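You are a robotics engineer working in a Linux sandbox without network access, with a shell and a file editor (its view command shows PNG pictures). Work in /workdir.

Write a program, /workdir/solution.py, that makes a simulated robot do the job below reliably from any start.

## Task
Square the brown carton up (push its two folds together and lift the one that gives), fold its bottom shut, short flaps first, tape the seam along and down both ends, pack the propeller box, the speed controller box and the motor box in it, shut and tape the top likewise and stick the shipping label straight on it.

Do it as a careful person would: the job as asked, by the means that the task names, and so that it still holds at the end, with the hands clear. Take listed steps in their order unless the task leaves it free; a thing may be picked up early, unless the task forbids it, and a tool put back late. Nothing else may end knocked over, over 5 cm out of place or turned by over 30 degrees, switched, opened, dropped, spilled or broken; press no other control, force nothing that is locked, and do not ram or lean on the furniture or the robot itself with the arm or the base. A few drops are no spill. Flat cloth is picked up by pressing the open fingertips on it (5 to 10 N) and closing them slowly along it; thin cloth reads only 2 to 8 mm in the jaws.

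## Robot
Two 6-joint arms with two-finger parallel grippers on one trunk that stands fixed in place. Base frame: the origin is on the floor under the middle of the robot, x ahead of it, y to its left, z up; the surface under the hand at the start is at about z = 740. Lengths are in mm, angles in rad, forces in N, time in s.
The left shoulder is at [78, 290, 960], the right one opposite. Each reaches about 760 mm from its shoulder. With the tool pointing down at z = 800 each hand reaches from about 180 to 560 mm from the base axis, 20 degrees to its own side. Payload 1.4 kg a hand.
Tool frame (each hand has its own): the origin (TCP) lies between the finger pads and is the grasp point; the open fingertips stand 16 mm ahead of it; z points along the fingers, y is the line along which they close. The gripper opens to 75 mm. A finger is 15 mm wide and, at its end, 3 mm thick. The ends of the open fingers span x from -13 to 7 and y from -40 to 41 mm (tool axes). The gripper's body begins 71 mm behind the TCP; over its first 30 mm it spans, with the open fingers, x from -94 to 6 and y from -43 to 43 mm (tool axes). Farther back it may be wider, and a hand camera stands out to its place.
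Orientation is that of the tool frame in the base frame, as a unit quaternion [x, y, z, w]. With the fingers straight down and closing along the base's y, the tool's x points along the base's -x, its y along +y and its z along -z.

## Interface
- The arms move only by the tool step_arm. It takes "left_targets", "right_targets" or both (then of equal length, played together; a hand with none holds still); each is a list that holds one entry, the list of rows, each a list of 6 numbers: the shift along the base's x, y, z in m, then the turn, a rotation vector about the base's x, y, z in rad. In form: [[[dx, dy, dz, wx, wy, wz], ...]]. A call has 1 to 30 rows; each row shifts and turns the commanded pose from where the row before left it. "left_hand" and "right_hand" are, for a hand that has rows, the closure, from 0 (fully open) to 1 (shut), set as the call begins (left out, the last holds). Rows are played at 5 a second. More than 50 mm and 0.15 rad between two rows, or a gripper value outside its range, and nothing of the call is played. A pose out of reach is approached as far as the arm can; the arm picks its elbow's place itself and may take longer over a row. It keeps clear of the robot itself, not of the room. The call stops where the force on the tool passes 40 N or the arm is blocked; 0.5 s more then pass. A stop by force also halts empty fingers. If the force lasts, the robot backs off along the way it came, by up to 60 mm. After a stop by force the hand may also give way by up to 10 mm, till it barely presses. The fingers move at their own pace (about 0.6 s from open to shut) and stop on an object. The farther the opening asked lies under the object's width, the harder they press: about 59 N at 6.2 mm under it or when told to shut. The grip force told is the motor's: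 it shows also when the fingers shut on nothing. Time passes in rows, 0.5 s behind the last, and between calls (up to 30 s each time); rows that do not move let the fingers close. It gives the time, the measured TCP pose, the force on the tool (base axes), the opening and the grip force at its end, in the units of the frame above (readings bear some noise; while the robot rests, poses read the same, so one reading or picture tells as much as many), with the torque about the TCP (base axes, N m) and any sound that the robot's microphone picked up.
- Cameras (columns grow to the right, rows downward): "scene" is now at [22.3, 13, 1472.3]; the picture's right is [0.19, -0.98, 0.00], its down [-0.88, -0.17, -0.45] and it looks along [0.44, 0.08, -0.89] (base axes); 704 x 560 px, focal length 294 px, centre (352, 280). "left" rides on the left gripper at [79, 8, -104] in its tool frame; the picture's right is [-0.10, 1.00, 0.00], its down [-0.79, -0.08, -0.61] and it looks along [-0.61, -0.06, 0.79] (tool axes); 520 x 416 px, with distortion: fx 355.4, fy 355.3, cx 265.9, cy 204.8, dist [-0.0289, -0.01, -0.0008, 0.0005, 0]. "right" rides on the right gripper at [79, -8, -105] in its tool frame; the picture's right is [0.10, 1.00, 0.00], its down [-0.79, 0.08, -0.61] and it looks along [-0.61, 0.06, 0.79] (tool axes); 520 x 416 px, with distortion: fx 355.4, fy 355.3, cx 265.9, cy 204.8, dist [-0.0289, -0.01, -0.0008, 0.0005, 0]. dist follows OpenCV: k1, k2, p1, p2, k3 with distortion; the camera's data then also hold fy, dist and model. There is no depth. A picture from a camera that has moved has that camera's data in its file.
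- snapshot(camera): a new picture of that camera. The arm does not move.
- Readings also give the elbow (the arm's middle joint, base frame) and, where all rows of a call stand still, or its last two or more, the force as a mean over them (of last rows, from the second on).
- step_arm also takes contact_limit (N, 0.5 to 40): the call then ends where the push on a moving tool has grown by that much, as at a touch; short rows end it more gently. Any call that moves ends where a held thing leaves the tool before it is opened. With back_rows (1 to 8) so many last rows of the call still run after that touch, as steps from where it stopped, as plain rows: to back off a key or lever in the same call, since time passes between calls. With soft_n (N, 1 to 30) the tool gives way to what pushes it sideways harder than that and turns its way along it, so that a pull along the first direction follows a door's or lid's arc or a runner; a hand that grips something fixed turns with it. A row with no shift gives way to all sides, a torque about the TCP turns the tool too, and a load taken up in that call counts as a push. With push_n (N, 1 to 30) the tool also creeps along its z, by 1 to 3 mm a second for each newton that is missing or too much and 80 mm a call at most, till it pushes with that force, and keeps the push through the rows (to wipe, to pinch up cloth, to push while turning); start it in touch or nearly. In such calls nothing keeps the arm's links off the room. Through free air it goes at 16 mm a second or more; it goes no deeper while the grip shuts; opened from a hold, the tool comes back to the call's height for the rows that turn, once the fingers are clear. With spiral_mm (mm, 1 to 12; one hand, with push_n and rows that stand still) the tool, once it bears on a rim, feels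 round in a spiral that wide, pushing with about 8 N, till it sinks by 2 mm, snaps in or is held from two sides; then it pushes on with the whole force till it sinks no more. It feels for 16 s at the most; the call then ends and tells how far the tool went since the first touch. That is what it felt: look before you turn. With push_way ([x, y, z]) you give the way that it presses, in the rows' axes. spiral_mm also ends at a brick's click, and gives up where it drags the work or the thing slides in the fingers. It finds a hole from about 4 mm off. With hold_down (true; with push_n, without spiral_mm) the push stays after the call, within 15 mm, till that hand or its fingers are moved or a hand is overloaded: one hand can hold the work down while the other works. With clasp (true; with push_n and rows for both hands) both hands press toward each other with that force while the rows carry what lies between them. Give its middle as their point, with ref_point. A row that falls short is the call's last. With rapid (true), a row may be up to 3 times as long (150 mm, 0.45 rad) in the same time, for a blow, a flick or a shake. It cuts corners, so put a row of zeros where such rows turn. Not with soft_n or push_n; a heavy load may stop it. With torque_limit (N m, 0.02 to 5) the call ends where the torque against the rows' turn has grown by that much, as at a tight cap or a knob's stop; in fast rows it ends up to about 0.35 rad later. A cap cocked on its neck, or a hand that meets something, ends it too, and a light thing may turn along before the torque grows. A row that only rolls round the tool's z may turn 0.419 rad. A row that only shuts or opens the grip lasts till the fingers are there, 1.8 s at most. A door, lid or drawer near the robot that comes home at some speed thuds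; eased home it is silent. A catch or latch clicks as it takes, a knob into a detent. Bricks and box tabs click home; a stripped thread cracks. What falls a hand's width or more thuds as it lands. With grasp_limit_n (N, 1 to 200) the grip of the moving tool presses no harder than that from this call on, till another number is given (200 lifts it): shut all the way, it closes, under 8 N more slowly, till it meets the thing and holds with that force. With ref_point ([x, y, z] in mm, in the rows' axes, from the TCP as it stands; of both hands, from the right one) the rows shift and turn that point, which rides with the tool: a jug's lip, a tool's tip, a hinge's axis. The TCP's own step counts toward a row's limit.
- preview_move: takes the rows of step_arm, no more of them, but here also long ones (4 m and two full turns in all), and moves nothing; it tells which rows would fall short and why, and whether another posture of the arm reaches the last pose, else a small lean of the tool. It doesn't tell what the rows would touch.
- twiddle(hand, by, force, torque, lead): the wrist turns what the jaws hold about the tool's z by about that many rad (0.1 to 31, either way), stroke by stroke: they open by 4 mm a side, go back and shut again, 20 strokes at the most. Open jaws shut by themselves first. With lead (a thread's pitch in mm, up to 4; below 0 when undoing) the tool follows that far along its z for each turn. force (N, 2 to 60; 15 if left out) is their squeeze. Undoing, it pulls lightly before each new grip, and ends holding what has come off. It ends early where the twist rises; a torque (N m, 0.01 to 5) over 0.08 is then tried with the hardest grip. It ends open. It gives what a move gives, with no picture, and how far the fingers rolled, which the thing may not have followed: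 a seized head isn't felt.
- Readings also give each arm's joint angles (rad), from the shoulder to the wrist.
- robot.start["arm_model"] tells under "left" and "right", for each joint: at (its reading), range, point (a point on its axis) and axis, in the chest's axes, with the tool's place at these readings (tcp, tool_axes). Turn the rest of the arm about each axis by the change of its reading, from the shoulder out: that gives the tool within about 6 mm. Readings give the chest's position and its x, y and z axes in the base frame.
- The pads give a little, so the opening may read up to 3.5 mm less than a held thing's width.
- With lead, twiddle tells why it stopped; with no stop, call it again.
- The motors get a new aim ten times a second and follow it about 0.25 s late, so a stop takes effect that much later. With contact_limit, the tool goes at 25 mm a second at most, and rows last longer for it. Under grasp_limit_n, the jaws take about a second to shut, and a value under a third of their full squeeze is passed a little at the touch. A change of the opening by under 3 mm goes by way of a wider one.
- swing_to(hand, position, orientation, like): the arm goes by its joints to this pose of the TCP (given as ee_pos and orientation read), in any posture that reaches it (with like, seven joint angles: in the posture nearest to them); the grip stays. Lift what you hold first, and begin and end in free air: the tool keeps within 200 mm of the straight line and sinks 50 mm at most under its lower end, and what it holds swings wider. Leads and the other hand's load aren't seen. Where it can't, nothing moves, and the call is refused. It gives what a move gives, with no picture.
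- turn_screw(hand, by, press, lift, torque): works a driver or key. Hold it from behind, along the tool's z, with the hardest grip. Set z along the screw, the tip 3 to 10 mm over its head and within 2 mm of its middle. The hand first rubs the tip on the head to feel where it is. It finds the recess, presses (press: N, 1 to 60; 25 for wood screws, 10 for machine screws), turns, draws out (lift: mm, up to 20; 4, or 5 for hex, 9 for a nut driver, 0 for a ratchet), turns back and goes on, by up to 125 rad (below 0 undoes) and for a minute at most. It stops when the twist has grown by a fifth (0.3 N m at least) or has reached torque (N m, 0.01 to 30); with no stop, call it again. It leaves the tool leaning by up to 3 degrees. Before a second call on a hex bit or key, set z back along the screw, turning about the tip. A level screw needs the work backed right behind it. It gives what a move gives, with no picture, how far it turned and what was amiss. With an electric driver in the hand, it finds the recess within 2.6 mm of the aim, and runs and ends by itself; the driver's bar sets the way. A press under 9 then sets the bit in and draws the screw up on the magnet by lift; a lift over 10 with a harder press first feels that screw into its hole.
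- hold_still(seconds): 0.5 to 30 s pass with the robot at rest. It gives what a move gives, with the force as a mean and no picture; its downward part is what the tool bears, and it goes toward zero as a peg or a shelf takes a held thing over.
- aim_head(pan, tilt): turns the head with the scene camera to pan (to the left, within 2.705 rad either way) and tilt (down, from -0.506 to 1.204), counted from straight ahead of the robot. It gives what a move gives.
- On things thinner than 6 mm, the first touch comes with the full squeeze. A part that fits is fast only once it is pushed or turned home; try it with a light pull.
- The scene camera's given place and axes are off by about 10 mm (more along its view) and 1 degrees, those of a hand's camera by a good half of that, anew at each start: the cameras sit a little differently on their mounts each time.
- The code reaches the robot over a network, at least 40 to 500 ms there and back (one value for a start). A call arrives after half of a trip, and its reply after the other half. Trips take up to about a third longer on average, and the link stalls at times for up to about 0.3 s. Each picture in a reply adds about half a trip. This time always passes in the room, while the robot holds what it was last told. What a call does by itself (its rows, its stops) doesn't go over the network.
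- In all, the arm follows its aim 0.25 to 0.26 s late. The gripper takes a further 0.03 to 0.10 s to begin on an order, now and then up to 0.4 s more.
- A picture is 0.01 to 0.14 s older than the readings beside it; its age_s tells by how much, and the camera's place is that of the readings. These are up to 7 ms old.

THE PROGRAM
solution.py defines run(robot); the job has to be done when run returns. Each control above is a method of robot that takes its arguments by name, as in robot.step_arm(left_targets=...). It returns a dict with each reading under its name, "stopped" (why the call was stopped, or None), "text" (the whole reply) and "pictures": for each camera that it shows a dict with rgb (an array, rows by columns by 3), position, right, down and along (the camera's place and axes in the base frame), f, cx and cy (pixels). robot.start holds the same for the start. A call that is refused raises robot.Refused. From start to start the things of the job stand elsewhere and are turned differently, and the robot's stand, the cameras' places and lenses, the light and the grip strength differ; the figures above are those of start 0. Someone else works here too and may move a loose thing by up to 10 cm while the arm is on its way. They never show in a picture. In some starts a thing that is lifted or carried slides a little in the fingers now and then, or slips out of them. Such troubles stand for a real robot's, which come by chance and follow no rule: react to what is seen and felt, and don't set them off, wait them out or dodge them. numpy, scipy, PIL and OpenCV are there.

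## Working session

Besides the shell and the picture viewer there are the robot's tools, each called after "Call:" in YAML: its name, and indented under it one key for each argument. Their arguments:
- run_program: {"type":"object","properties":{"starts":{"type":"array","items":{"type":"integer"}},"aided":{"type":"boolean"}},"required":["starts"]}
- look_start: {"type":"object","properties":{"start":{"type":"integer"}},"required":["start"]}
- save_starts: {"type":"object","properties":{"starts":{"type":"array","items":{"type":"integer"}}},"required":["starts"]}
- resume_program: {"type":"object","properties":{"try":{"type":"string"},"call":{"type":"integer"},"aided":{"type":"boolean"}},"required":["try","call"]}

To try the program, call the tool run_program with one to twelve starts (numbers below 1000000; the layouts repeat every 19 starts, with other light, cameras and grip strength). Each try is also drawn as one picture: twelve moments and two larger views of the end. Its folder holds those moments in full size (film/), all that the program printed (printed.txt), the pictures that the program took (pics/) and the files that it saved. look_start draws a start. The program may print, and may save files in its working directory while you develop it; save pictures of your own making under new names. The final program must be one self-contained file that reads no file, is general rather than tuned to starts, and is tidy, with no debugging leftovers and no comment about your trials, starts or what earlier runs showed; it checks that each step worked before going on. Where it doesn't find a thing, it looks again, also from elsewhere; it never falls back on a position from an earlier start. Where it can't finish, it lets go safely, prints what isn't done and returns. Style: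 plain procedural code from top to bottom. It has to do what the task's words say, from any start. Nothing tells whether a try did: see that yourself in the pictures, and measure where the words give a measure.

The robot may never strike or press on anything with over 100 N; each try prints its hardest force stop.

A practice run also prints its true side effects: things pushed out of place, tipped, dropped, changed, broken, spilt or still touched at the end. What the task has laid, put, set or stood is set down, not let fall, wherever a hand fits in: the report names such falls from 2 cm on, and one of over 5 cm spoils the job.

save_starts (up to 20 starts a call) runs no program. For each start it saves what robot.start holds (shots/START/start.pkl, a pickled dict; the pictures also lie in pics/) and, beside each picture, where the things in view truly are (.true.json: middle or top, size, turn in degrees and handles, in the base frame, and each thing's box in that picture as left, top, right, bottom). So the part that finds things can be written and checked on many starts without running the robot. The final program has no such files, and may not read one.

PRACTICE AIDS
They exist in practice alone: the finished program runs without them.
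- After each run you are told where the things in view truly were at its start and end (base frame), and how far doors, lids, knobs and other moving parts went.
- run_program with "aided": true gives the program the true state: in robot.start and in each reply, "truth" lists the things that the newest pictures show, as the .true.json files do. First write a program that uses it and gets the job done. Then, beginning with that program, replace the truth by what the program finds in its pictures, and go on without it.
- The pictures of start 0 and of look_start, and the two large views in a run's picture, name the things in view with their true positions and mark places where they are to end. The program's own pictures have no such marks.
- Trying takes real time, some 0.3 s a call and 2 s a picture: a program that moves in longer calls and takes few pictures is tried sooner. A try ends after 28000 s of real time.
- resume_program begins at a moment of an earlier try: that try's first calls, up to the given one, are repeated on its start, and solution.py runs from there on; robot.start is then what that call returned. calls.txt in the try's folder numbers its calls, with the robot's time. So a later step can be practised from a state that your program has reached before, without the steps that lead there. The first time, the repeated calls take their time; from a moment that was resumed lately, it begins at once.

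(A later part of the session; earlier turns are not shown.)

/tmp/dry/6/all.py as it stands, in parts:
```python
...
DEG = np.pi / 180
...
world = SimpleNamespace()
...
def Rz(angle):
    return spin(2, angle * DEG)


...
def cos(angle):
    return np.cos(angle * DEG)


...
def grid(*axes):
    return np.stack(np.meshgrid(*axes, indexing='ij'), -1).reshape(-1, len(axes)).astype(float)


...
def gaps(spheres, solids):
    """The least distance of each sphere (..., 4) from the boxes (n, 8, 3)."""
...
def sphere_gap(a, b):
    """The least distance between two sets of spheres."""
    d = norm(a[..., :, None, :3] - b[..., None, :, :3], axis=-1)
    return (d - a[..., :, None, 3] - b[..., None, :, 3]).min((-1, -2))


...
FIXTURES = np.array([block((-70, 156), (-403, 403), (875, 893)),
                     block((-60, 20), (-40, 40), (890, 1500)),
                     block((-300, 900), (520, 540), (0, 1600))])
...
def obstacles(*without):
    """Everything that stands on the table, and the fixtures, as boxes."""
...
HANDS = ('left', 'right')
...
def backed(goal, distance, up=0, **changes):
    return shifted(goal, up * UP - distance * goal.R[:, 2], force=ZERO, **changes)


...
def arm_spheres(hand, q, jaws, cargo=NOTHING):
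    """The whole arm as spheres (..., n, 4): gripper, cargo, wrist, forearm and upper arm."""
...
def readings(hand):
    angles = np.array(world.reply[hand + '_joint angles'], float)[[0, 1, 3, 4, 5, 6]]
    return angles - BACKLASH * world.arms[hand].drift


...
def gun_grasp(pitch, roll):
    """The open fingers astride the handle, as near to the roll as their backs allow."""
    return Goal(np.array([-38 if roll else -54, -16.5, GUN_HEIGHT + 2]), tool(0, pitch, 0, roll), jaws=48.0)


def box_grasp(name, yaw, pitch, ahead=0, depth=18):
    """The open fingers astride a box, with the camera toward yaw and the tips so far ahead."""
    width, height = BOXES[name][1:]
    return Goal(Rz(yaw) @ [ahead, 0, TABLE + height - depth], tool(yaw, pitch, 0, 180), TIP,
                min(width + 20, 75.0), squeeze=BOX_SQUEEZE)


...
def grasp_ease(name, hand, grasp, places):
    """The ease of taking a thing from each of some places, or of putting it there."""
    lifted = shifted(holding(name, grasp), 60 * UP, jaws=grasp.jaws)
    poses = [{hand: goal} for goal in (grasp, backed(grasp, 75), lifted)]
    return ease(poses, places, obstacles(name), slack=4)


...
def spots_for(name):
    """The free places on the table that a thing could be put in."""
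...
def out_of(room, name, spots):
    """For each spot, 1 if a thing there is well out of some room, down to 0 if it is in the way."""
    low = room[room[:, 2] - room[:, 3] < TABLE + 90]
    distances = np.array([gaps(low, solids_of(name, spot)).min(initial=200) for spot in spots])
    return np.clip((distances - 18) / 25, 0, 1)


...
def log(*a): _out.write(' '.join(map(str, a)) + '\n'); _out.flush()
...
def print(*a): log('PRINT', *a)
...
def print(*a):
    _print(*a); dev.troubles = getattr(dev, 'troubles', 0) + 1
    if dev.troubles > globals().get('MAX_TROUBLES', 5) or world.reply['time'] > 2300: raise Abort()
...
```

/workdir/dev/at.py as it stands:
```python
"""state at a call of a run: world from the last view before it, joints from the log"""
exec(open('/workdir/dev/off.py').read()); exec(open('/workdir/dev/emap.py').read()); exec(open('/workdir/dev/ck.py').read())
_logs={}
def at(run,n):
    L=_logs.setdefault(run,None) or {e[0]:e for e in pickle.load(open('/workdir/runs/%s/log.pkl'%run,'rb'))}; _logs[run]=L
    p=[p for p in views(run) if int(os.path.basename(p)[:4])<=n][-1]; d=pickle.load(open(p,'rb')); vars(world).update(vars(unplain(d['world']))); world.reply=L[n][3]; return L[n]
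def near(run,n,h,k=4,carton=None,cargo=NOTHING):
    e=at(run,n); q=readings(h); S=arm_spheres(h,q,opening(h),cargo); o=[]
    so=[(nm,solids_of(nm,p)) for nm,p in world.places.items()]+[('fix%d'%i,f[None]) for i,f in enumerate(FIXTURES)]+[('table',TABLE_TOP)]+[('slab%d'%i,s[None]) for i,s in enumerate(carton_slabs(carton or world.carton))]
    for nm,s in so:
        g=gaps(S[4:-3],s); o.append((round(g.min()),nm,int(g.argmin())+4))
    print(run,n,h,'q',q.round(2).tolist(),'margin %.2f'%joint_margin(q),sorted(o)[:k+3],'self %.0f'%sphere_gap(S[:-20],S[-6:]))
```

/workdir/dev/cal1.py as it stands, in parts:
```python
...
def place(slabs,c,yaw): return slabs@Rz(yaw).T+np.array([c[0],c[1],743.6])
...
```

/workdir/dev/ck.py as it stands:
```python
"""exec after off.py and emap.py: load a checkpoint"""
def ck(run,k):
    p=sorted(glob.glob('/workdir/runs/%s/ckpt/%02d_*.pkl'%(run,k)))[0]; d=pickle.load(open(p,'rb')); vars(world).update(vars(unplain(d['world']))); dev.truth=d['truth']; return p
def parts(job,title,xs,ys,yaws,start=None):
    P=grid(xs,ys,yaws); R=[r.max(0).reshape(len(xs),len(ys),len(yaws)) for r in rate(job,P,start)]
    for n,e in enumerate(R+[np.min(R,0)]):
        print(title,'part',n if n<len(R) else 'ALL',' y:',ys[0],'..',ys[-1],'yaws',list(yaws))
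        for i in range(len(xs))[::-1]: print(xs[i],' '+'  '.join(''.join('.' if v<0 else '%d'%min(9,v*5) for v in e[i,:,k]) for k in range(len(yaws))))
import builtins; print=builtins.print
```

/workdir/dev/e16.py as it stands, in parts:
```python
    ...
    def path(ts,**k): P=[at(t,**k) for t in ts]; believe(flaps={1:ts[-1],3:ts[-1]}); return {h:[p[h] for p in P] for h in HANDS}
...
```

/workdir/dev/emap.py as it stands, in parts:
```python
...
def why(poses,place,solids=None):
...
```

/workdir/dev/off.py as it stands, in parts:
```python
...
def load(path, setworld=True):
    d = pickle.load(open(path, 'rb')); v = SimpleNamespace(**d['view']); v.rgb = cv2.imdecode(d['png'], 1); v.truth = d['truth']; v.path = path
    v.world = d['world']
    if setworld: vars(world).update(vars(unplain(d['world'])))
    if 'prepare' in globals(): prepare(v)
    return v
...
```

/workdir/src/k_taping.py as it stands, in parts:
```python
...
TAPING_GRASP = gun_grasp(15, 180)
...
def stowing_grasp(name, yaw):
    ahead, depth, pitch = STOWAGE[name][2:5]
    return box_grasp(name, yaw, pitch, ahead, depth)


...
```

```bash
cd /workdir; for p in "48 854 7" "57 610 6" "57 652 5" "42 156 15" "51 153 13"; do set -- $p; echo "== $1"; sed -n "$(($2-$3)),$2p" runs/051_start$1/out.txt | cut -c1-150 | sed 's/  */ /g; s/\[ /[/g; s/\] \[[^]]*\] F/] F/'; done
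```

```text
== 48
 ease max 1.25 at [395. -250. 32.], n>0.7: 58 of 162
 585 >> carry taping
 ease max 0.97 at [470. -230. 44.], n>0.7: 56 of 324
 ease max 1.25 at [395. -250. 32.], n>0.7: 58 of 162
 !! right hand : row 9 (row 9: the arm would meet the robot's body; short by 5.0 mm and 0.017 rad)
 586 1509 approach r [313. -299. 820.] e [19.6 -8.7 6.9] F [-15.5 -15.5 26.9] w0
 586 1509 approach l [351. -28. 820.] e [20.5 52.8 18.4] F [1.7 -26.9 -27.1] w0
PRINT tape the top: the right hand could not follow its way
== 57
 416 1121 come_over r [261. 147. 827.] e [-5.7 0.2 -3. ] F [0.7 -0.6 0.9] w70
 417 FIND right speed controller box [284.6 191.7 -142.1] q 0.32 err [-7.4 16.7 178.9]
 418 1124 come_over r [256. 169. 827.] e [-2.2 -2.2 -3.1] F [0.2 -0.6 0.9] w70
 419 FIND right speed controller box [276.4 189.2 -142.5] q 0.44 err [-15.6 14.2 178.5]
 !! right hand : row 7 (row 7: the arm would meet the robot's body; short by 7.0 mm and 0.0 rad)
 420 1127 pick r [261. 177. 754.] e [-3.9 -3.7 14. ] F [1.3 1.4 -4.6] w70
PRINT pack the boxes: the right hand could not follow its way
== 57
 446 FIND right speed controller box [284.8 192.1 -142.1] q 0.36 err [-7.2 17.1 178.9]
 447 1185 come_over r [256. 169. 827.] e [-1.4 -2.8 -2.2] F [0.2 0. 0.5] w70
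 448 FIND right speed controller box [277.6 189.7 -141.8] q 0.40 err [-14.4 14.7 179.2]
 !! right hand : row 8 (row 8: the arm would meet the robot's body; short by 8.0 mm and 0.0 rad)
 449 1188 pick r [262. 177. 754.] e [-3.8 -6.3 7.9] F [0.9 1.3 -3. ] w70
PRINT pack the boxes: the right hand could not follow its way
== 42
 120 302 work r [363. -448. 748.] e [-2.1 -1.6 -1.2] F [0.2 3.4 -1.7] w6
 121 304 work l [332. -95. 740.] e [0.3 -0.8 2.1] F [0.9 -7.9 -5. ] w0
 121 304 work r [363. -448. 748.] e [-1.7 -1.6 -2.2] F [-0.3 7.7 -2.1] w6
 122 306 work l [332. -95. 740.] e [0. -0.5 1.7] F [1. -8.9 -5. ] w0
 122 306 work r [363. -446. 766.] e [-0.2 -3.7 -5.7] F [-0.7 8.6 0.5] w5
 123 308 work l [332. -95. 740.] e [-0.8 -1. 1.4] F [1.3 -12.3 -4.5] w0
 123 308 work r [363. -444. 777.] e [0.3 -6.1 -8. ] F [-1. 12.7 -0.1] w5
 124 310 work l [332. -95. 740.] e [0.1 -0.6 1.2] F [1. -9.7 -4.8] w0
 124 310 work r [362. -439. 791.] e [0.9 -8.1 -7.6] F [-0.7 10.6 -0.7] w5
 125 312 work l [332. -95. 740.] e [0.7 -0.8 1.4] F [0.7 -7.5 -4.7] w0
 125 312 work r [362. -429. 814.] e [3.6 -14.7 -8.5] F [-0.6 10.5 -1.9] w5
 126 315 work l [332. -95. 740.] e [1. -0.4 1.3] F [0.7 -7.2 -4.9] w0
 126 315 work r [360. -407. 843.] e [9.2 -28.9 -8.4] F [-0.4 13.4 -4.7] w5
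 127 318 work l [332. -95. 740.] e [1.7 0.6 1.4] F [0.8 -7.9 -6. ] w0
 127 318 work r [357. -378. 865.] e [22.9 -49.1 -13.6] F [-1.5 16. -5.4] w5
PRINT square the carton up: a hand has slipped off its fold
== 51
 119 262 work r [348. -489. 748.] e [-0.1 -1.9 -0.4] F [0.1 3.2 -1.7] w6
 120 264 work l [360. -135. 740.] e [-1.9 0. 3. ] F [0.5 -8.2 -5.6] w0
 120 264 work r [348. -489. 748.] e [0.7 -2.5 -0.6] F [0.1 7.8 -2.3] w6
 121 266 work l [360. -135. 740.] e [-1.7 -0.1 3.1] F [0.4 -9.1 -5.5] w0
 121 266 work r [348. -487. 766.] e [1.7 -4.1 -6.1] F [-0.2 8.5 0.6] w5
 122 268 work l [360. -135. 740.] e [-2.4 -0.4 2.5] F [0.1 -12.4 -4.8] w0
 122 268 work r [348. -485. 777.] e [2.5 -5.7 -6.9] F [-0.3 12.5 0.3] w5
 123 270 work l [360. -135. 740.] e [-1.9 0. 2.8] F [0.4 -10.1 -5.5] w0
 123 270 work r [348. -480. 791.] e [2.6 -8.4 -6.6] F [-0. 10.2 -0.5] w5
 124 272 work l [360. -135. 740.] e [-2.2 0.3 2. ] F [0.4 -8. -5.4] w0
 124 272 work r [348. -470. 814.] e [3.7 -15.6 -8.1] F [0.3 10. -1.7] w6
 125 274 work l [360. -135. 740.] e [-1.8 0.5 2.1] F [0.5 -7.6 -5.7] w0
 125 274 work r [349. -448. 843.] e [6.4 -29.8 -8.3] F [0.9 12.8 -4.3] w5
PRINT square the carton up: a hand has slipped off its fold
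```

```bash
cd /workdir; grep -n "STEP 2" runs/051_start{42,51,54,56,57,40,45}/out.txt | head -0; python - <<'E'
import re,glob
for f in sorted(glob.glob('/workdir/runs/05[01]*/out.txt')):
    T=open(f).read(); 
    if 'STEP 2' not in T: continue
    T=T[T.index('STEP 2'):]; T=T[:T.index('STEP 3')] if 'STEP 3' in T else T
    blocks=T.split('<< arrange')[1:]
    for b in blocks:
        st=b.split('\n')[0]; o=[]
        for l in b.split('\n'):
            m=re.search(r'work r \[(.*?)\] e \[(.*?)\] \[(.*?)\] F \[(.*?)\]',l)
            if m:
                p,e,w,F=[list(map(float,x.split())) for x in m.groups()]
                if round(p[2]) in (814,843,865,879,884): o.append('(%.0f %.0f %.0f|%.0f %.0f %.0f)'%(*e,*w)); P=p if round(p[2])==814 else P
            if 'PRINT' in l or 'park' in l: break
        if o: print(f[14:-8],re.sub(r', \(.*','',st),P[:2],*o[:4])
E
cat > /tmp/t.py <<'E'
exec(open('/workdir/dev/at.py').read())
for run,ns in (('051_start42',(126,127)),('051_start51',(125,))):
  for n in ns:
    at(run,n); c=world.carton; near(run,n,'right',carton=c._replace(wall=42.,place=c.place+Rz(c.place[2])@[0,70*(1-cos(42)),0])); print(c.place, world.reply['right_ft_force'])
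E
python /tmp/t.py
```

```text
050_start0  [42, 0, 0 [343.0, -408.0] (-1 -2 -2|-1 0 0) (-0 5 5|2 1 -1) (-0 8 5|2 1 -1) (-0 10 3|2 1 -0)
050_start1  [0, -12, 0 [480.0, -359.0] (1 -4 1|-0 -0 -0) (4 4 0|1 -1 0) (2 6 2|1 -0 0) (1 9 2|2 0 1)
050_start16  [42, 0, 0 [295.0, -487.0] (2 -19 -18|-4 -2 0) (0 -33 -19|-8 -2 1) (7 -58 -27|-14 -6 1)
050_start16  [42, -12, 0 [312.0, -451.0] (-2 3 6|1 0 -1) (-2 8 8|2 1 -1) (-2 10 6|3 1 -1) (-4 9 2|3 2 -0)
050_start6  [0, -12, 0 [324.0, -465.0] (1 -10 -8|-2 -1 0) (3 -0 1|1 -0 -0) (2 5 3|2 0 -0) (2 6 2|2 0 -0)
050_start8  [15, 0, 0 [373.0, -392.0] (6 -15 -14|-3 -3 0) (7 -11 -8|-3 -3 0) (6 -2 1|-0 -2 -1) (5 8 4|2 -1 -1)
051_start40  [15, 0, 0 [347.0, -448.0] (-1 -11 -6|-2 -1 0) (-2 -24 -6|-4 -2 0) (6 1 -0|-0 -1 -0) (2 6 2|2 0 -0)
051_start42  [15, -22, 0 [362.0, -429.0] (4 -15 -8|-3 -2 0) (9 -29 -8|-6 -5 0) (23 -49 -14|-11 -9 0)
051_start42  [15, -12, 0 [347.0, -450.0] (-3 6 7|2 1 -0) (-3 7 6|2 1 -0) (-4 8 4|2 1 -0) (-4 8 2|1 1 0)
051_start44  [0, -22, 0 [363.0, -486.0] (2 -13 -3|-3 -2 -0) (4 -3 -2|-1 -1 0) (3 7 4|2 -0 -0) (-0 12 4|3 0 -0)
051_start45  [42, -22, 0 [347.0, -488.0] (-0 -3 -1|-0 -0 -0) (-0 4 5|2 0 -1) (-0 11 7|4 1 -1) (-3 11 2|3 2 -0)
051_start48  [42, -22, 0 [338.0, -487.0] (-0 -4 -3|-1 0 0) (-0 1 2|-0 0 -0) (-1 11 6|2 1 -1) (-1 10 3|2 1 -0)
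051_start51  [28, -22, 0 [348.0, -470.0] (4 -16 -8|-4 -2 1) (6 -30 -8|-7 -4 0)
051_start51  [28, -22, 0 [346.0, -468.0] (5 -17 -8|-4 -2 0) (8 -31 -6|-7 -4 0)
051_start51  [42, -12, 0 [339.0, -431.0] (-0 -6 -5|-2 -1 1) (-0 1 4|1 0 -0) (-1 7 6|3 1 -1) (-1 7 4|2 0 -1)
051_start54  [42, -12, 0 [345.0, -470.0] (-1 -2 -2|-0 0 -0) (-1 5 5|2 1 -0) (-2 9 6|2 1 -1) (-2 9 3|2 1 -0)
051_start56  [28, -12, 0 [357.0, -448.0] (0 -13 -6|-3 -2 0) (0 2 1|0 -0 -0) (-1 9 5|2 1 -1) (-3 7 2|2 1 -0)
051_start57  [15, 0, 0 [360.0, -428.0] (1 -6 -4|-1 -1 -0) (1 7 4|2 1 -1) (1 7 3|2 1 -0) (-0 8 2|2 1 -0)
051_start42 126 right q [-0.72, 0.72, 1.56, 1.18, 0.91, -0.52] margin 0.36 [(41, 'slab2', 4), (43, 'slab1', 4), (59, 'slab9', 4), (60, 'slab10', 4), (61, 'slab5', 4), (62, 'slab6', 4), (97, 'tape gun', 12)] self 162
[ 347.6 -273.4    5.1] [2.7, -16.8, 3.0]
051_start42 127 right q [-0.68, 0.59, 1.65, 1.06, 0.92, -0.46] margin 0.47 [(45, 'slab2', 4), (48, 'slab1', 4), (57, 'slab10', 4), (59, 'slab9', 4), (71, 'slab5', 5), (71, 'slab6', 4), (114, 'fix0', 21)] self 163
[ 347.6 -273.4    5.1] [3.4, -19.1, 3.2]
051_start51 125 right q [-0.82, 0.73, 1.52, 1.16, 0.9, -0.52] margin 0.38 [(36, 'slab2', 4), (37, 'slab1', 4), (55, 'slab9', 4), (56, 'slab10', 4), (56, 'slab5', 4), (57, 'slab6', 4), (97, 'table', 5)] self 163
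[ 353.6 -313.9   -1.9] [1.2, -17.8, 1.2]
```

```bash
cd /workdir; cat > /tmp/t.py <<'E'
exec(open('/workdir/dev/at.py').read())
import re
def fixgaps(h,q,jaws):
    S=arm_spheres(h,q,jaws); G=gaps(S[:-3],FIXTURES[:1]); P=gaps(S[:-3],FIXTURES[1:2]); return 'plate %.0f#%d %s post %.0f self %.0f'%(G.min(),G.argmin(),S[G.argmin()].round().astype(int).tolist(),P.min(),sphere_gap(S[:-20],S[-6:]))
good=[]
for run in sorted(glob.glob('/workdir/runs/0[45][0-9]_*')):
    if not os.path.exists(run+'/log.pkl') or int(run[14:17])<47: continue
    for n,name,kw,r,A in pickle.load(open(run+'/log.pkl','rb')):
        if name!='step_arm': continue
        for h in HANDS:
            if h+'_targets' not in kw or h not in A: continue
            k=[k for k in r if k.startswith(h+' hand out of reach')]
            if k: print(run[14:],n,h,str(r[k[0]])[-75:],'| sent',fixgaps(h,A[h][0],r[h+'_width']),A[h][0].round(2).tolist())
            elif not r['stopped']:
                S=arm_spheres(h,A[h][0],r[h+'_width']); G=gaps(S[:-3],FIXTURES[:1])
                if G.min()<22: good.append((round(G.min()),int(G.argmin()),run[14:],n,h,S[G.argmin()].round().astype(int).tolist()))
for g in sorted(good)[:14]: print(g)
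E
python /tmp/t.py
```

```text
051_start48 586 right (row 9: the arm would meet the robot's body; short by 5.0 mm and 0.017 rad) | sent plate 19#20 [174, -366, 855, 8] post 206 self 92 [-0.54, -0.05, 2.81, -0.09, 0.67, -0.39]
051_start48 596 right (row 9: the arm would meet the robot's body; short by 8.0 mm and 0.035 rad) | sent plate 19#20 [174, -366, 855, 8] post 207 self 92 [-0.54, -0.05, 2.82, -0.1, 0.67, -0.39]
051_start57 420 right 7 (row 7: the arm would meet the robot's body; short by 7.0 mm and 0.0 rad) | sent plate 12#21 [173, 104, 849, 19] post 73 self 213 [1.19, 1.15, 0.92, 0.86, 1.7, 0.5]
051_start57 449 right 8 (row 8: the arm would meet the robot's body; short by 8.0 mm and 0.0 rad) | sent plate 14#21 [178, 101, 850, 19] post 75 self 210 [1.18, 1.15, 0.91, 0.87, 1.69, 0.46]
(-8, 21, '051_start48', 590, 'right', [157, -380, 904, 19])
(-5, 21, '051_start48', 411, 'left', [163, -60, 905, 19])
(-3, 21, '051_start57', 486, 'right', [172, 75, 894, 19])
(-2, 21, '051_start48', 416, 'left', [169, -70, 904, 19])
(-1, 21, '051_start57', 423, 'right', [169, 101, 863, 19])
(0, 21, '051_start48', 415, 'left', [171, -73, 905, 19])
(1, 21, '051_start42', 103, 'left', [176, -130, 871, 19])
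(1, 21, '051_start48', 414, 'left', [174, -77, 899, 19])
(5, 21, '051_start42', 107, 'left', [178, -133, 866, 19])
(6, 21, '051_start42', 105, 'left', [181, -138, 898, 19])
(6, 21, '051_start48', 413, 'left', [180, -76, 897, 19])
(6, 21, '051_start57', 452, 'right', [175, 97, 859, 19])
(7, 21, '050_start6', 109, 'left', [181, -85, 869, 19])
(8, 21, '051_start44', 93, 'left', [182, -83, 868, 19])
```

```bash
cd /workdir; sed -n '938,959p' runs/051_start44/out.txt | cut -c1-150| sed 's/  */ /g; s/\[ /[/g'; echo; sed -n '788,801p' runs/051_start54/out.txt | cut -c1-150| sed 's/  */ /g; s/\[ /[/g' | grep -v ease; ls runs/051_start45/film runs/051_start44/film runs/051_start54/film | tr '\n' ' '
```

```text
 577 SEEN T3 [355.8 -228. -1.5] wall 92 flaps [90 87 90 87 3 86 41 86] q 0.689866102802264
 TRUE T3 [348.5 -225.7 -1.1] wall 92 flaps [90 90 90 87 1 83 41 88] known 11101111 res 0.7 err [7.3 -2.4 -0.4]
 577 >> arrange long_folding
 ease max 1.01 at [355.8 -228. -1.5], n>0.7: 1 of 1
 << arrange [None]
 578 1547 approach l [428. -85. 906.] e [-3.8 -0.3 -4.2] [0.3 0.4 -0.3] F [0. 1. 0.7] w34
 580 1550 work l [427. -148. 888.] e [-0.3 0.3 -2.6] [0.2 0.5 -0.1] F [0.1 -0.4 0. ] w34
 581 1552 bend_long_fl l [427. -148. 888.] e [0.7 0.3 -2.6] [0.2 0.5 0.2] F [-0.1 -0. 0.2] w3
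 582 1554 work l [427. -148. 888.] e [1.1 0.7 -2.4] [0.4 0.2 0.3] F [-0.2 -0. -8.5] w3
 583 1558 work l [408. -147. 883.] e [3. 3.6 -1.3] [0.3 1.1 1.2] F [0.1 -1.6 -9.3] w3
 !! stopped in row 13 (left hand): the arm was blocked; the commanded pose is now the measured one
 584 1562 work l [392. -147. 871.] e [1.8 3. -2.5] [0. 0.3 1.2] F [-2.3 4.5 2. ] w3
PRINT fold the long top flaps: stopped in row 13 (left hand): the arm was blocked; the commanded pose is now the measured one
 584 >> withdraw
 585 1564 withdraw l [394. -144. 868.] e [4. 0.2 5.8] [-0.6 -1.8 1. ] F [-2. 2.6 0.4] w15
 586 1566 withdraw l [384. -96. 897.] e [-8.9 0.8 -13.8] [2. 1.9 -0.7] F [-0.5 3.2 2.7] w15
 587 1568 withdraw r [295. -435. 1006.] e [-0.4 -0.6 0. ] [-0.3 0.2 -0.5] F [0. 0. -0.] w12
 588 1571 withdraw r [283. -428. 1074.] e [0.1 -0.1 -1.1] [-0.2 0.1 -0.3] F [-0.3 -0.2 0.7] w12
 !! stopped in row 5 (left hand): the held thing left the tool; the commanded pose is now the measured one
 589 1572 park l [329. 324. 1000.] e [73.9 -400.7 -108.8] [-7. -75.5 -101. ] F [0.7 -2.5 -1.1] w15
 589 1572 park r [294. -435. 1000.] e [-7.1 5.2 22.6] [0.4 1.6 -0.2] F [-0.1 0.8 2.9] w12
PRINT fold the long top flaps: stopped in row 5 (left hand): the held thing left the tool; the commanded pose is now the measured one

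 TRUE T3 [414.6 -247.2 -7.7] wall 92 flaps [90 90 90 90 1 84 40 88] known 11111111 res 0.7 err [-10.9 -0.2 0.3]
 509 >> arrange long_folding
 << arrange [None]
 510 1284 approach l [492. -113. 906.] e [-1.3 0.4 -5.1] [0.2 0.3 0. ] F [-0.2 0.4 0.3] w34
 512 1287 work l [484. -175. 888.] e [-1.2 1.3 -6.1] [0.4 0.4 -0.1] F [-0. -0.1 0.3] w34
 513 1289 bend_long_fl l [484. -175. 888.] e [-0.8 1.2 -5.8] [0.4 0.4 -0. ] F [-0.1 -0. 0.4] w3
 514 1291 work l [484. -175. 888.] e [-0.1 -0.2 -6. ] [0.4 0.2 0.1] F [-0.3 0.6 -8.3] w3
 515 1294 work l [464. -172. 884.] e [2.3 1.8 -4.2] [0.3 1.6 0.8] F [-0.1 -0.8 -8.8] w3
 !! stopped in row 13 (left hand): the arm was blocked; the commanded pose is now the measured one
 516 1298 work l [448. -170. 871.] e [2.3 3.7 -3.3] [0.3 0.8 0.7] F [-2. 3.8 1.6] w3
PRINT fold the long top flaps: stopped in row 13 (left hand): the arm was blocked; the commanded pose is now the measured one
runs/051_start44/film: 00_0s.png 01_183s.png 02_591s.png 03_743s.png 04_945s.png 05_1166s.png 06_1220s.png 07_1343s.png 08_1431s.png 09_1499s.png 10_1616s.png 11_1631s.png  runs/051_start45/film: 00_0s.png 01_16s.png 02_68s.png 03_119s.png 04_177s.png 05_253s.png 06_310s.png 07_395s.png 08_443s.png 09_507s.png 10_554s.png 11_631s.png  runs/051_start54/film: 00_0s.png 01_164s.png 02_453s.png 03_720s.png 04_876s.png 05_1014s.png 06_1175s.png 07_1237s.png 08_1313s.png 09_1376s.png 10_1438s.png 11_1495s.png 
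```

```bash
cd /workdir; c() { sed -n "$2,$3p" runs/051_start$1/out.txt | grep -v "withdraw [lr]\|park\|ease max" | cut -c1-130 | sed 's/  */ /g; s/\[ /[/g; s/\] \[[^]]*\] F.*\] w/] w/'; echo; }; c 56 62 104; c 40 372 398;  c 44 364 379; grep -h "TRUE" runs/051_start*/out.txt | grep "T0\|T1" | grep -v "wall 2 " | awk '{print $2,$0}' | sed 's/ .*wall/ wall/; s/known.*//' | grep -v "\[ *[2-9][0-9]\| 8[0-9] \| 90 " | sort | uniq -c | sort -k2,2 -k4,4n | awk '{printf "%s:%s(%s) ",$2,$4,$1}'
```

```text
 76 159 settle l [304. 26. 748.] e [2.8 -2. 1. ] w72
 77 160 settle l [304. 26. 748.] e [2.7 -2.5 1.1] w72
 78 161 settle l [304. 26. 748.] e [-0.1 1. -1.6] w72
 79 165 pick l [304. 26. 748.] e [-0.9 0.9 -1.6] w49
 !! stopped in row 8 (left hand): the held thing left the tool; the commanded pose is now the measured one
 80 167 pick l [304. 26. 808.] e [1.5 -1.1 0.7] w31
PRINT make room: stopped in row 8 (left hand): the held thing left the tool; the commanded pose is now the measured one
 80 >> withdraw
 88 SEEN T0 [452.2 -265.5 -8.6] wall 2 flaps [0 -2 1 0 1 0 0 0] q 0.7940237572737745
 TRUE T0 [450.1 -270.1 -9.1] wall 2 flaps [0 -2 0 0 0 0 0 0] known 10111011 res 1.7 err [2.1 4.7 0.5]
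 88 >> put_aside speed controller box
 88 >> relocate speed controller box
 89 FIND scene speed controller box [305.2 22.6 97.8] q 0.70 err [1.2 1.6 0.8]
 89 >> pick speed controller box left
 90 212 come_over l [305. 23. 823.] e [-2.5 -3. -0.7] w70
 91 FIND left speed controller box [304.2 23.8 97. ] q 0.93 err [0.2 2.8 0. ]
 92 215 pick l [304. 24. 748.] e [-2.6 -1.1 -2.6] w70
 93 216 settle l [304. 24. 748.] e [2.9 -0. 2.3] w70
 94 218 settle l [304. 24. 748.] e [-0.8 2.3 -2.5] w70
 95 219 settle l [304. 24. 748.] e [-2.3 3. -0.8] w70
 96 220 settle l [304. 24. 748.] e [0.1 -1.3 0.7] w70
 97 224 pick l [304. 24. 748.] e [0.4 -3.5 0.6] w49
 98 226 pick l [304. 24. 808.] e [0.6 -2.8 4. ] w49
 98 >> put speed controller box left [295. 125. 100.]
 !! stopped in row 7 (left hand): the held thing left the tool; the commanded pose is now the measured one
 99 228 put l [295. 125. 808.] e [-1.2 -0.1 -2. ] w31
PRINT make room: stopped in row 7 (left hand): the held thing left the tool; the commanded pose is now the measured one
 99 >> withdraw

 230 546 pick r [439. -670. 771.] e [0.8 -1.6 0.6] w22
 231 549 pick r [439. -670. 831.] e [2.1 -3. 7.6] w22
 231 >> hold_flaps_down
 !! stopped in row 9 (right hand): the held thing left the tool; the commanded pose is now the measured one
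 232 551 approach r [497. -265. 939.] e [160.9 -240.6 27.2] w0
 232 551 approach l [365. -102. 1005.] e [58.1 172.8 -14.1] w75
PRINT tape the bottom: stopped in row 9 (right hand): the held thing left the tool; the commanded pose is now the measured one
 232 >> withdraw
 240 FIND scene propeller box [401.7 102.5 -92.1] q 0.86 err [-13.3 -2.5 0.9]
 240 FIND scene speed controller box [286.8 191.2 63.5] q 0.66 err [-12.2 -2.8 -0.5]
 240 FIND scene motor box [367.2 243.7 -57.8] q 0.78 err [-13.8 -3.3 2.2]
 240 FIND scene label feeder [536.5 98.7 1.2] q 0.71 err [-14.5 -1.3 1.2]
 240 SEEN T1 [405.8 -152.1 39. ] wall 89 flaps [42 86 39 86 3 0 0 2] q 0.7075687868128485
 TRUE T1 [419.3 -152.3 38.5] wall 90 flaps [40 86 40 86 1 0 0 2] known 11111100 res 1.1 err [-13.5 0.3 0.5]
 241 FIND scene tape gun [488.2 -651.5 31.2] q 0.37 err [-11.8 3.5 1.2]
 241 >> put_aside tape gun
 241 >> relocate tape gun
 242 FIND scene tape gun [488.2 -651.5 31.1] q 0.36 err [-11.8 3.5 1.1]
 << relocate False
 << put_aside False
PRINT tape the bottom: the tape gun cannot be taken up

 TRUE T1 [387.5 -139.2 14.1] wall 90 flaps [39 86 36 86 2 1 1 4] known 11111010 res 0.7 err [4.5 -2.5 -0.3]
CHECKPOINT step 6 call 229
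STEP 6 tape the bottom cpu 115
 230 FIND scene tape gun [552.5 -512.5 45.1] q 0.78 err [1.5 -5.5 0.1]
 230 >> put_aside tape gun
 230 >> relocate tape gun
 231 FIND scene tape gun [552. -513. 45.2] q 0.78 err [1. -6. 0.2]
 231 >> pick tape gun right
 232 639 come_over r [511. -578. 836.] e [-4.1 4. -5.2] w48
 233 FIND right tape gun [554.8 -515.5 44.5] q 0.96 err [3.8 -8.5 -0.5]
 234 643 pick r [537. -552. 771.] e [-3. -4.7 4.3] w48
 235 644 settle r [537. -552. 771.] e [-2.9 -6.2 -0. ] w48
 236 646 settle r [537. -552. 771.] e [-2.6 -5.7 -0.1] w48
 237 647 settle r [537. -552. 771.] e [-2.2 -6.1 0.2] w48
 238 649 settle r [537. -552. 771.] e [-2. -6.3 -0.7] w48
PRINT tape the bottom: the fingers do not get round the tape gun

T0:15(1) T0:16(1) 
```

```bash
cd /workdir; grep -h ">> put tape gun" runs/051_start*/out.txt | awk '{$1="";print}' | sort | uniq -c | sed 's/>> put tape gun right//' | tr '\n' ' ' | sed 's/  */ /g'; cat > /tmp/t.py <<'E'
exec(open('/workdir/dev/at.py').read())
at('051_start44',231); print(world.places['tape gun'],world.right,world.front)
why([{'right':g} for g in (TAPING_GRASP,backed(TAPING_GRASP,75))],world.places['tape gun'],obstacles('tape gun'))
near('051_start44',238,'right'); e=at('051_start44',238); print((e[4]['right'][1]-readings('right'))/DEG,e[4]['right'][3]/DEG)
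at('051_start40',242); p=world.places['tape gun']; print(p,world.right,world.front)
print([(pi,r,round(grasp_ease('tape gun','right',gun_grasp(pi,r),p[None])[0],1)) for pi in (0,15,30,45) for r in (0,180)])
why([{'right':g} for g in (TAPING_GRASP,backed(TAPING_GRASP,75))],p,obstacles('tape gun'))
world.carton=None; world.places={}
xs,ys,yaws=range(300,626,25),range(-400,-751,-25),range(-30,91,15)
for g,t in ((TAPING_GRASP,'taping'),):
  e=grasp_ease('tape gun','right',g,grid(xs,ys,yaws)).reshape(len(xs),len(ys),len(yaws)); print(t,'y -400..-750','yaws',list(yaws))
  for i in range(len(xs))[::-1]: print(xs[i],' '+' '.join(''.join('.' if v<0 else '%d'%min(9,v*5) for v in e[i,:,k]) for k in range(len(yaws))))
E
python /tmp/t.py
```

```text
 1 [ 425. -720. 10.] 1 [ 471.8 -638.2 19.8] 1 [ 472.9 -632.1 19.5] 2 [ 475. -645. 20.] 1 [ 498.5 -590.8 30.5] 1 [ 500. -595. 30.] 1 [ 500.7 -587.9 32.2] 1 [ 502.9 -589.9 31.6] 1 [ 519.5 -560.2 33.6] 1 [ 521.8 -555.8 34.4] 1 [ 522. -565.5 32.2] 1 [ 522. -567. 30.2] 1 [ 522.2 -566.8 30.8] 1 [ 523. -567.5 31.4] 3 [ 525. -570. 30.] 1 [ 525.2 -568.5 30.8] 1 [ 549.2 -546.5 32.6] 1 [ 549.8 -546. 31. ] 2 [ 550. -520. 40.] 1 [ 550. -545. 30.] 1 [ 550.8 -546.8 34.1] 1 [ 553. -513.2 44.2] [ 552.5 -512.5   45.1] -814.4013382881326 190
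0 r m0.12 J6 0.34 aimJ6 0.34 gap 82(#38) aimfix 82 self 193
1 r m0.06 J4 0.19 aimJ4 0.19 gap 90(#38) aimfix 90 self 178
051_start44 238 right q [-0.71, 1.28, 0.81, 1.04, 1.07, 1.65] margin 0.41 [(-5, 'tape gun', 13), (29, 'table', 4), (76, 'fix0', 38), (198, 'slab0', 38), (199, 'slab4', 38), (200, 'slab1', 38), (203, 'slab5', 38)] self 208
[ 0.3 -0.4  0.9 -0.4 -0.6 -0.1] [ 1.   1.   0.1 -0.5 -1.9  0. ]
[ 488.2 -651.5   31.2] -776.9851545653291 247.21026116608488
[(0, 0, np.float64(-5.6)), (0, 180, np.float64(-2.7)), (15, 0, np.float64(-2.9)), (15, 180, np.float64(-1.0)), (30, 0, np.float64(-1.1)), (30, 180, np.float64(-0.5)), (45, 0, np.float64(-0.2)), (45, 180, np.float64(-0.9))]
0 r m-0.13 J4 0.20 aimJ4 0.20 gap 47(#38) aimfix 47 self 176
1 r m-0.30 J4 0.06 aimJ4 0.06 gap 67(#38) aimfix 67 self 166
taping y -400..-750 yaws [-30, -15, 0, 15, 30, 45, 60, 75, 90]
625  ............... ............... ............... ............... ............... 1.............. ............... ............... ...............
600  ............... ............... ............... ............... .....0......... 341............ ............... ............... ...............
575  ............... ............... ............... ............... ....011........ 4663........... 2.............. ............... ...............
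550  ............... ............... ............... ............... ....1341....... 577740......... 751............ ............... ...............
525  ............... ............... ............... ..........0.... ...024661...... 6777740........ 7762........... 3.............. ...............
500  ............... ............... ............... .........01.... ..02467750..... 7777774........ 77773.......... 751............ ...............
475  ............... ............... ............... ........0233... ..13577774..... 77777773....... 777773......... 7762........... 41.............
450  ............... ............... ............... .......023561.. .0357777772.... 777777772...... 7777772........ 77772.......... 762............
425  ............... ............... ............... ......1245774.. 02577777775.... 7777777750..... 77777761....... 777772......... 7773...........
400  ............... ............... .............01 .....135677771. 247777777772... 7777777773..... 77777774....... 7777760........ 77773..........
375  ............... ............... ...........0123 ....2457777773. 477777777774... 77777777760.... 777777772...... 7777775........ 777772.........
350  ............... ............... .........012345 ..024677777775. 6777777777770.. 77777777772.... 777777775...... 77777773....... 7777760........
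325  ............... ............... .......01345567 .03577777777770 7777777777772.. 77777777775.... 7777777772..... 77777776....... 7777774........
300  ............... ............... .....0234567777 .46777777777771 7777777777774.. 777777777770... 7777777774..... 777777772...... 77777772.......
```

```bash
cd /workdir; c() { sed -n "$2,$3p" runs/051_start$1/out.txt | grep -v "withdraw [lr]\|park" | cut -c1-130 | sed 's/  */ /g; s/\[ /[/g; s/\] \[[^]]*\] F.*\] w/] w/'; echo; }; c 47 44 75; c 51 755 764; cat > /tmp/t.py <<'E'
exec(open('/workdir/dev/at.py').read())
at('051_start47',75); p=world.places['tape gun']; print(p,world.right,world.front)
print([(pi,r,round(float(grasp_ease('tape gun','right',gun_grasp(pi,r),p[None])[0]),1)) for pi in (0,15,30,45) for r in (0,180)])
S=spots_for('tape gun'); e=grasp_ease('tape gun','right',TAPING_GRASP,S); o=out_of(world.room,'tape gun',S); print(len(S),(e>.6).sum(),(o>0).sum(),((e>.6)&(o>0)).sum(),S[(e>.6)&(o>0)][:8].tolist())
at('051_start51',474); n='propeller box'; p=world.places[n]; print(p,world.front,world.places)
print([(h,y,pi,a,round(float(grasp_ease(n,h,box_grasp(n,y,pi,a),p[None])[0]),1)) for h in ('left',) for a in (0,-50) for y in (0,180) for pi in (0,-15,15,-30,30)])
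S=spots_for(n); e=np.max([grasp_ease(n,'right',stowing_grasp(n,y),S) for y in (0,180)],0); print(len(S),(e>.35).sum(),S[e>.35][:10].tolist())
E
python /tmp/t.py
```

```text
CHECKPOINT step 1 call 68
STEP 1 make room cpu 17
 ease max 0.90 at [335. -335. -20.], n>0.7: 85 of 500
 ease max 1.25 at [405. -130. -14.], n>0.7: 29 of 320
 ease max 1.25 at [390. -155. -14.], n>0.7: 77 of 320
 ease max 1.09 at [405. -130. -8.], n>0.7: 17 of 320
 ease max 0.66 at [410. -110. 48.], n>0.7: 0 of 324
 ease max 1.25 at [335. -190. -10.], n>0.7: 109 of 315
 ease max 0.65 at [410. -90. 32.], n>0.7: 0 of 324
 ease max 1.08 at [335. -230. -10.], n>0.7: 11 of 315
 68 >> put_aside tape gun
 68 >> relocate tape gun
 69 FIND scene tape gun [387.8 -561.7 28.5] q 0.77 err [5.8 5.3 0.5]
 << relocate False
 << put_aside False
 70 SEEN T0 [336.4 -263.5 -24.8] wall 2 flaps [0 0 1 0 0 0 0 0] q 0.6308713393434039
 TRUE T0 [331.6 -268.1 -25.1] wall 2 flaps [0 0 0 0 0 0 0 0] known 10111011 res 1.0 err [4.8 4.6 0.3]
CHECKPOINT step 2 call 71
STEP 2 square the carton up cpu 46
 71 >> arrange squaring
 ease max -0.03 at [336.4 -263.5 -24.8], n>0.7: 0 of 1
 ease max 0.90 at [335. -335. -20.], n>0.7: 85 of 500
 ease max 0.85 at [335. -335. -14.], n>0.7: 147 of 178
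 71 >> carry squaring
 ease max 0.90 at [335. -335. -20.], n>0.7: 85 of 500
 ease max 0.85 at [335. -335. -14.], n>0.7: 147 of 178
 71 >> put_aside tape gun
 71 >> relocate tape gun
 72 FIND scene tape gun [387.8 -561.7 28.5] q 0.77 err [5.8 5.3 0.5]
 << relocate False
 << put_aside False
PRINT square the carton up: the tape gun is in the way

 472 >> arrange packing
 ease max 0.31 at [365.8 -170.2 -6.8], n>0.7: 0 of 1
 ease max 0.33 at [350. -170. -6.], n>0.7: 0 of 125
 ease max 1.25 at [350. -250. -10.], n>0.7: 89 of 89
 << arrange [-1, None]
 473 FIND scene propeller box [284.7 195.3 -4.2] q 0.77 err [6.7 -8.7 0.8]
 473 >> relocate propeller box
 474 FIND scene propeller box [284.2 195.1 -4.4] q 0.77 err [6.2 -8.9 0.6]
 << relocate False
PRINT pack the boxes: the propeller box is out of reach

[ 387.8 -561.7   28.5] -851.9510884721902 190
[(0, 0, 1.4), (0, 180, 1.4), (15, 0, 1.4), (15, 180, 1.4), (30, 0, 1.4), (30, 180, 1.4), (45, 0, 1.4), (45, 180, 1.4)]
621 92 149 0 []
[284.7 195.3  -4.2] 212.2657724383385 {'leaflet': array([ 613.1, -259.9,   -0.5]), 'label feeder': array([505.3,  43.1,   1. ]), 'propeller box': array([284.7, 195.3,  -4.2]), 'speed controller box': array([353.7,  98.2,  48. ]), 'motor box': array([245.2,  73. ,  79.5]), 'tape gun': array([ 522.2, -566.8,   30.8])}
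[('left', 0, 0, 0, -5.5), ('left', 0, -15, 0, -6.2), ('left', 0, 15, 0, -4.6), ('left', 0, -30, 0, -6.9), ('left', 0, 30, 0, -3.7), ('left', 180, 0, 0, 1.3), ('left', 180, -15, 0, 0.2), ('left', 180, 15, 0, 1.3), ('left', 180, -30, 0, -1.3), ('left', 180, 30, 0, 0.3), ('left', 0, 0, -50, -4.4), ('left', 0, -15, -50, -5.6), ('left', 0, 15, -50, -2.9), ('left', 0, -30, -50, -6.5), ('left', 0, 30, -50, -2.2), ('left', 180, 0, -50, 0.9), ('left', 180, -15, -50, 1.1), ('left', 180, 15, -50, 0.6), ('left', 180, -30, -50, -0.7), ('left', 180, 30, -50, -0.7)]
678 94 [[495.0, -300.0, -140.0], [495.0, -300.0, -120.0], [495.0, -300.0, -100.0], [495.0, -300.0, -80.0], [495.0, -300.0, 40.0], [495.0, -300.0, 60.0], [495.0, -300.0, 80.0], [495.0, -300.0, 100.0], [495.0, -275.0, -120.0], [495.0, -275.0, -80.0]]
```

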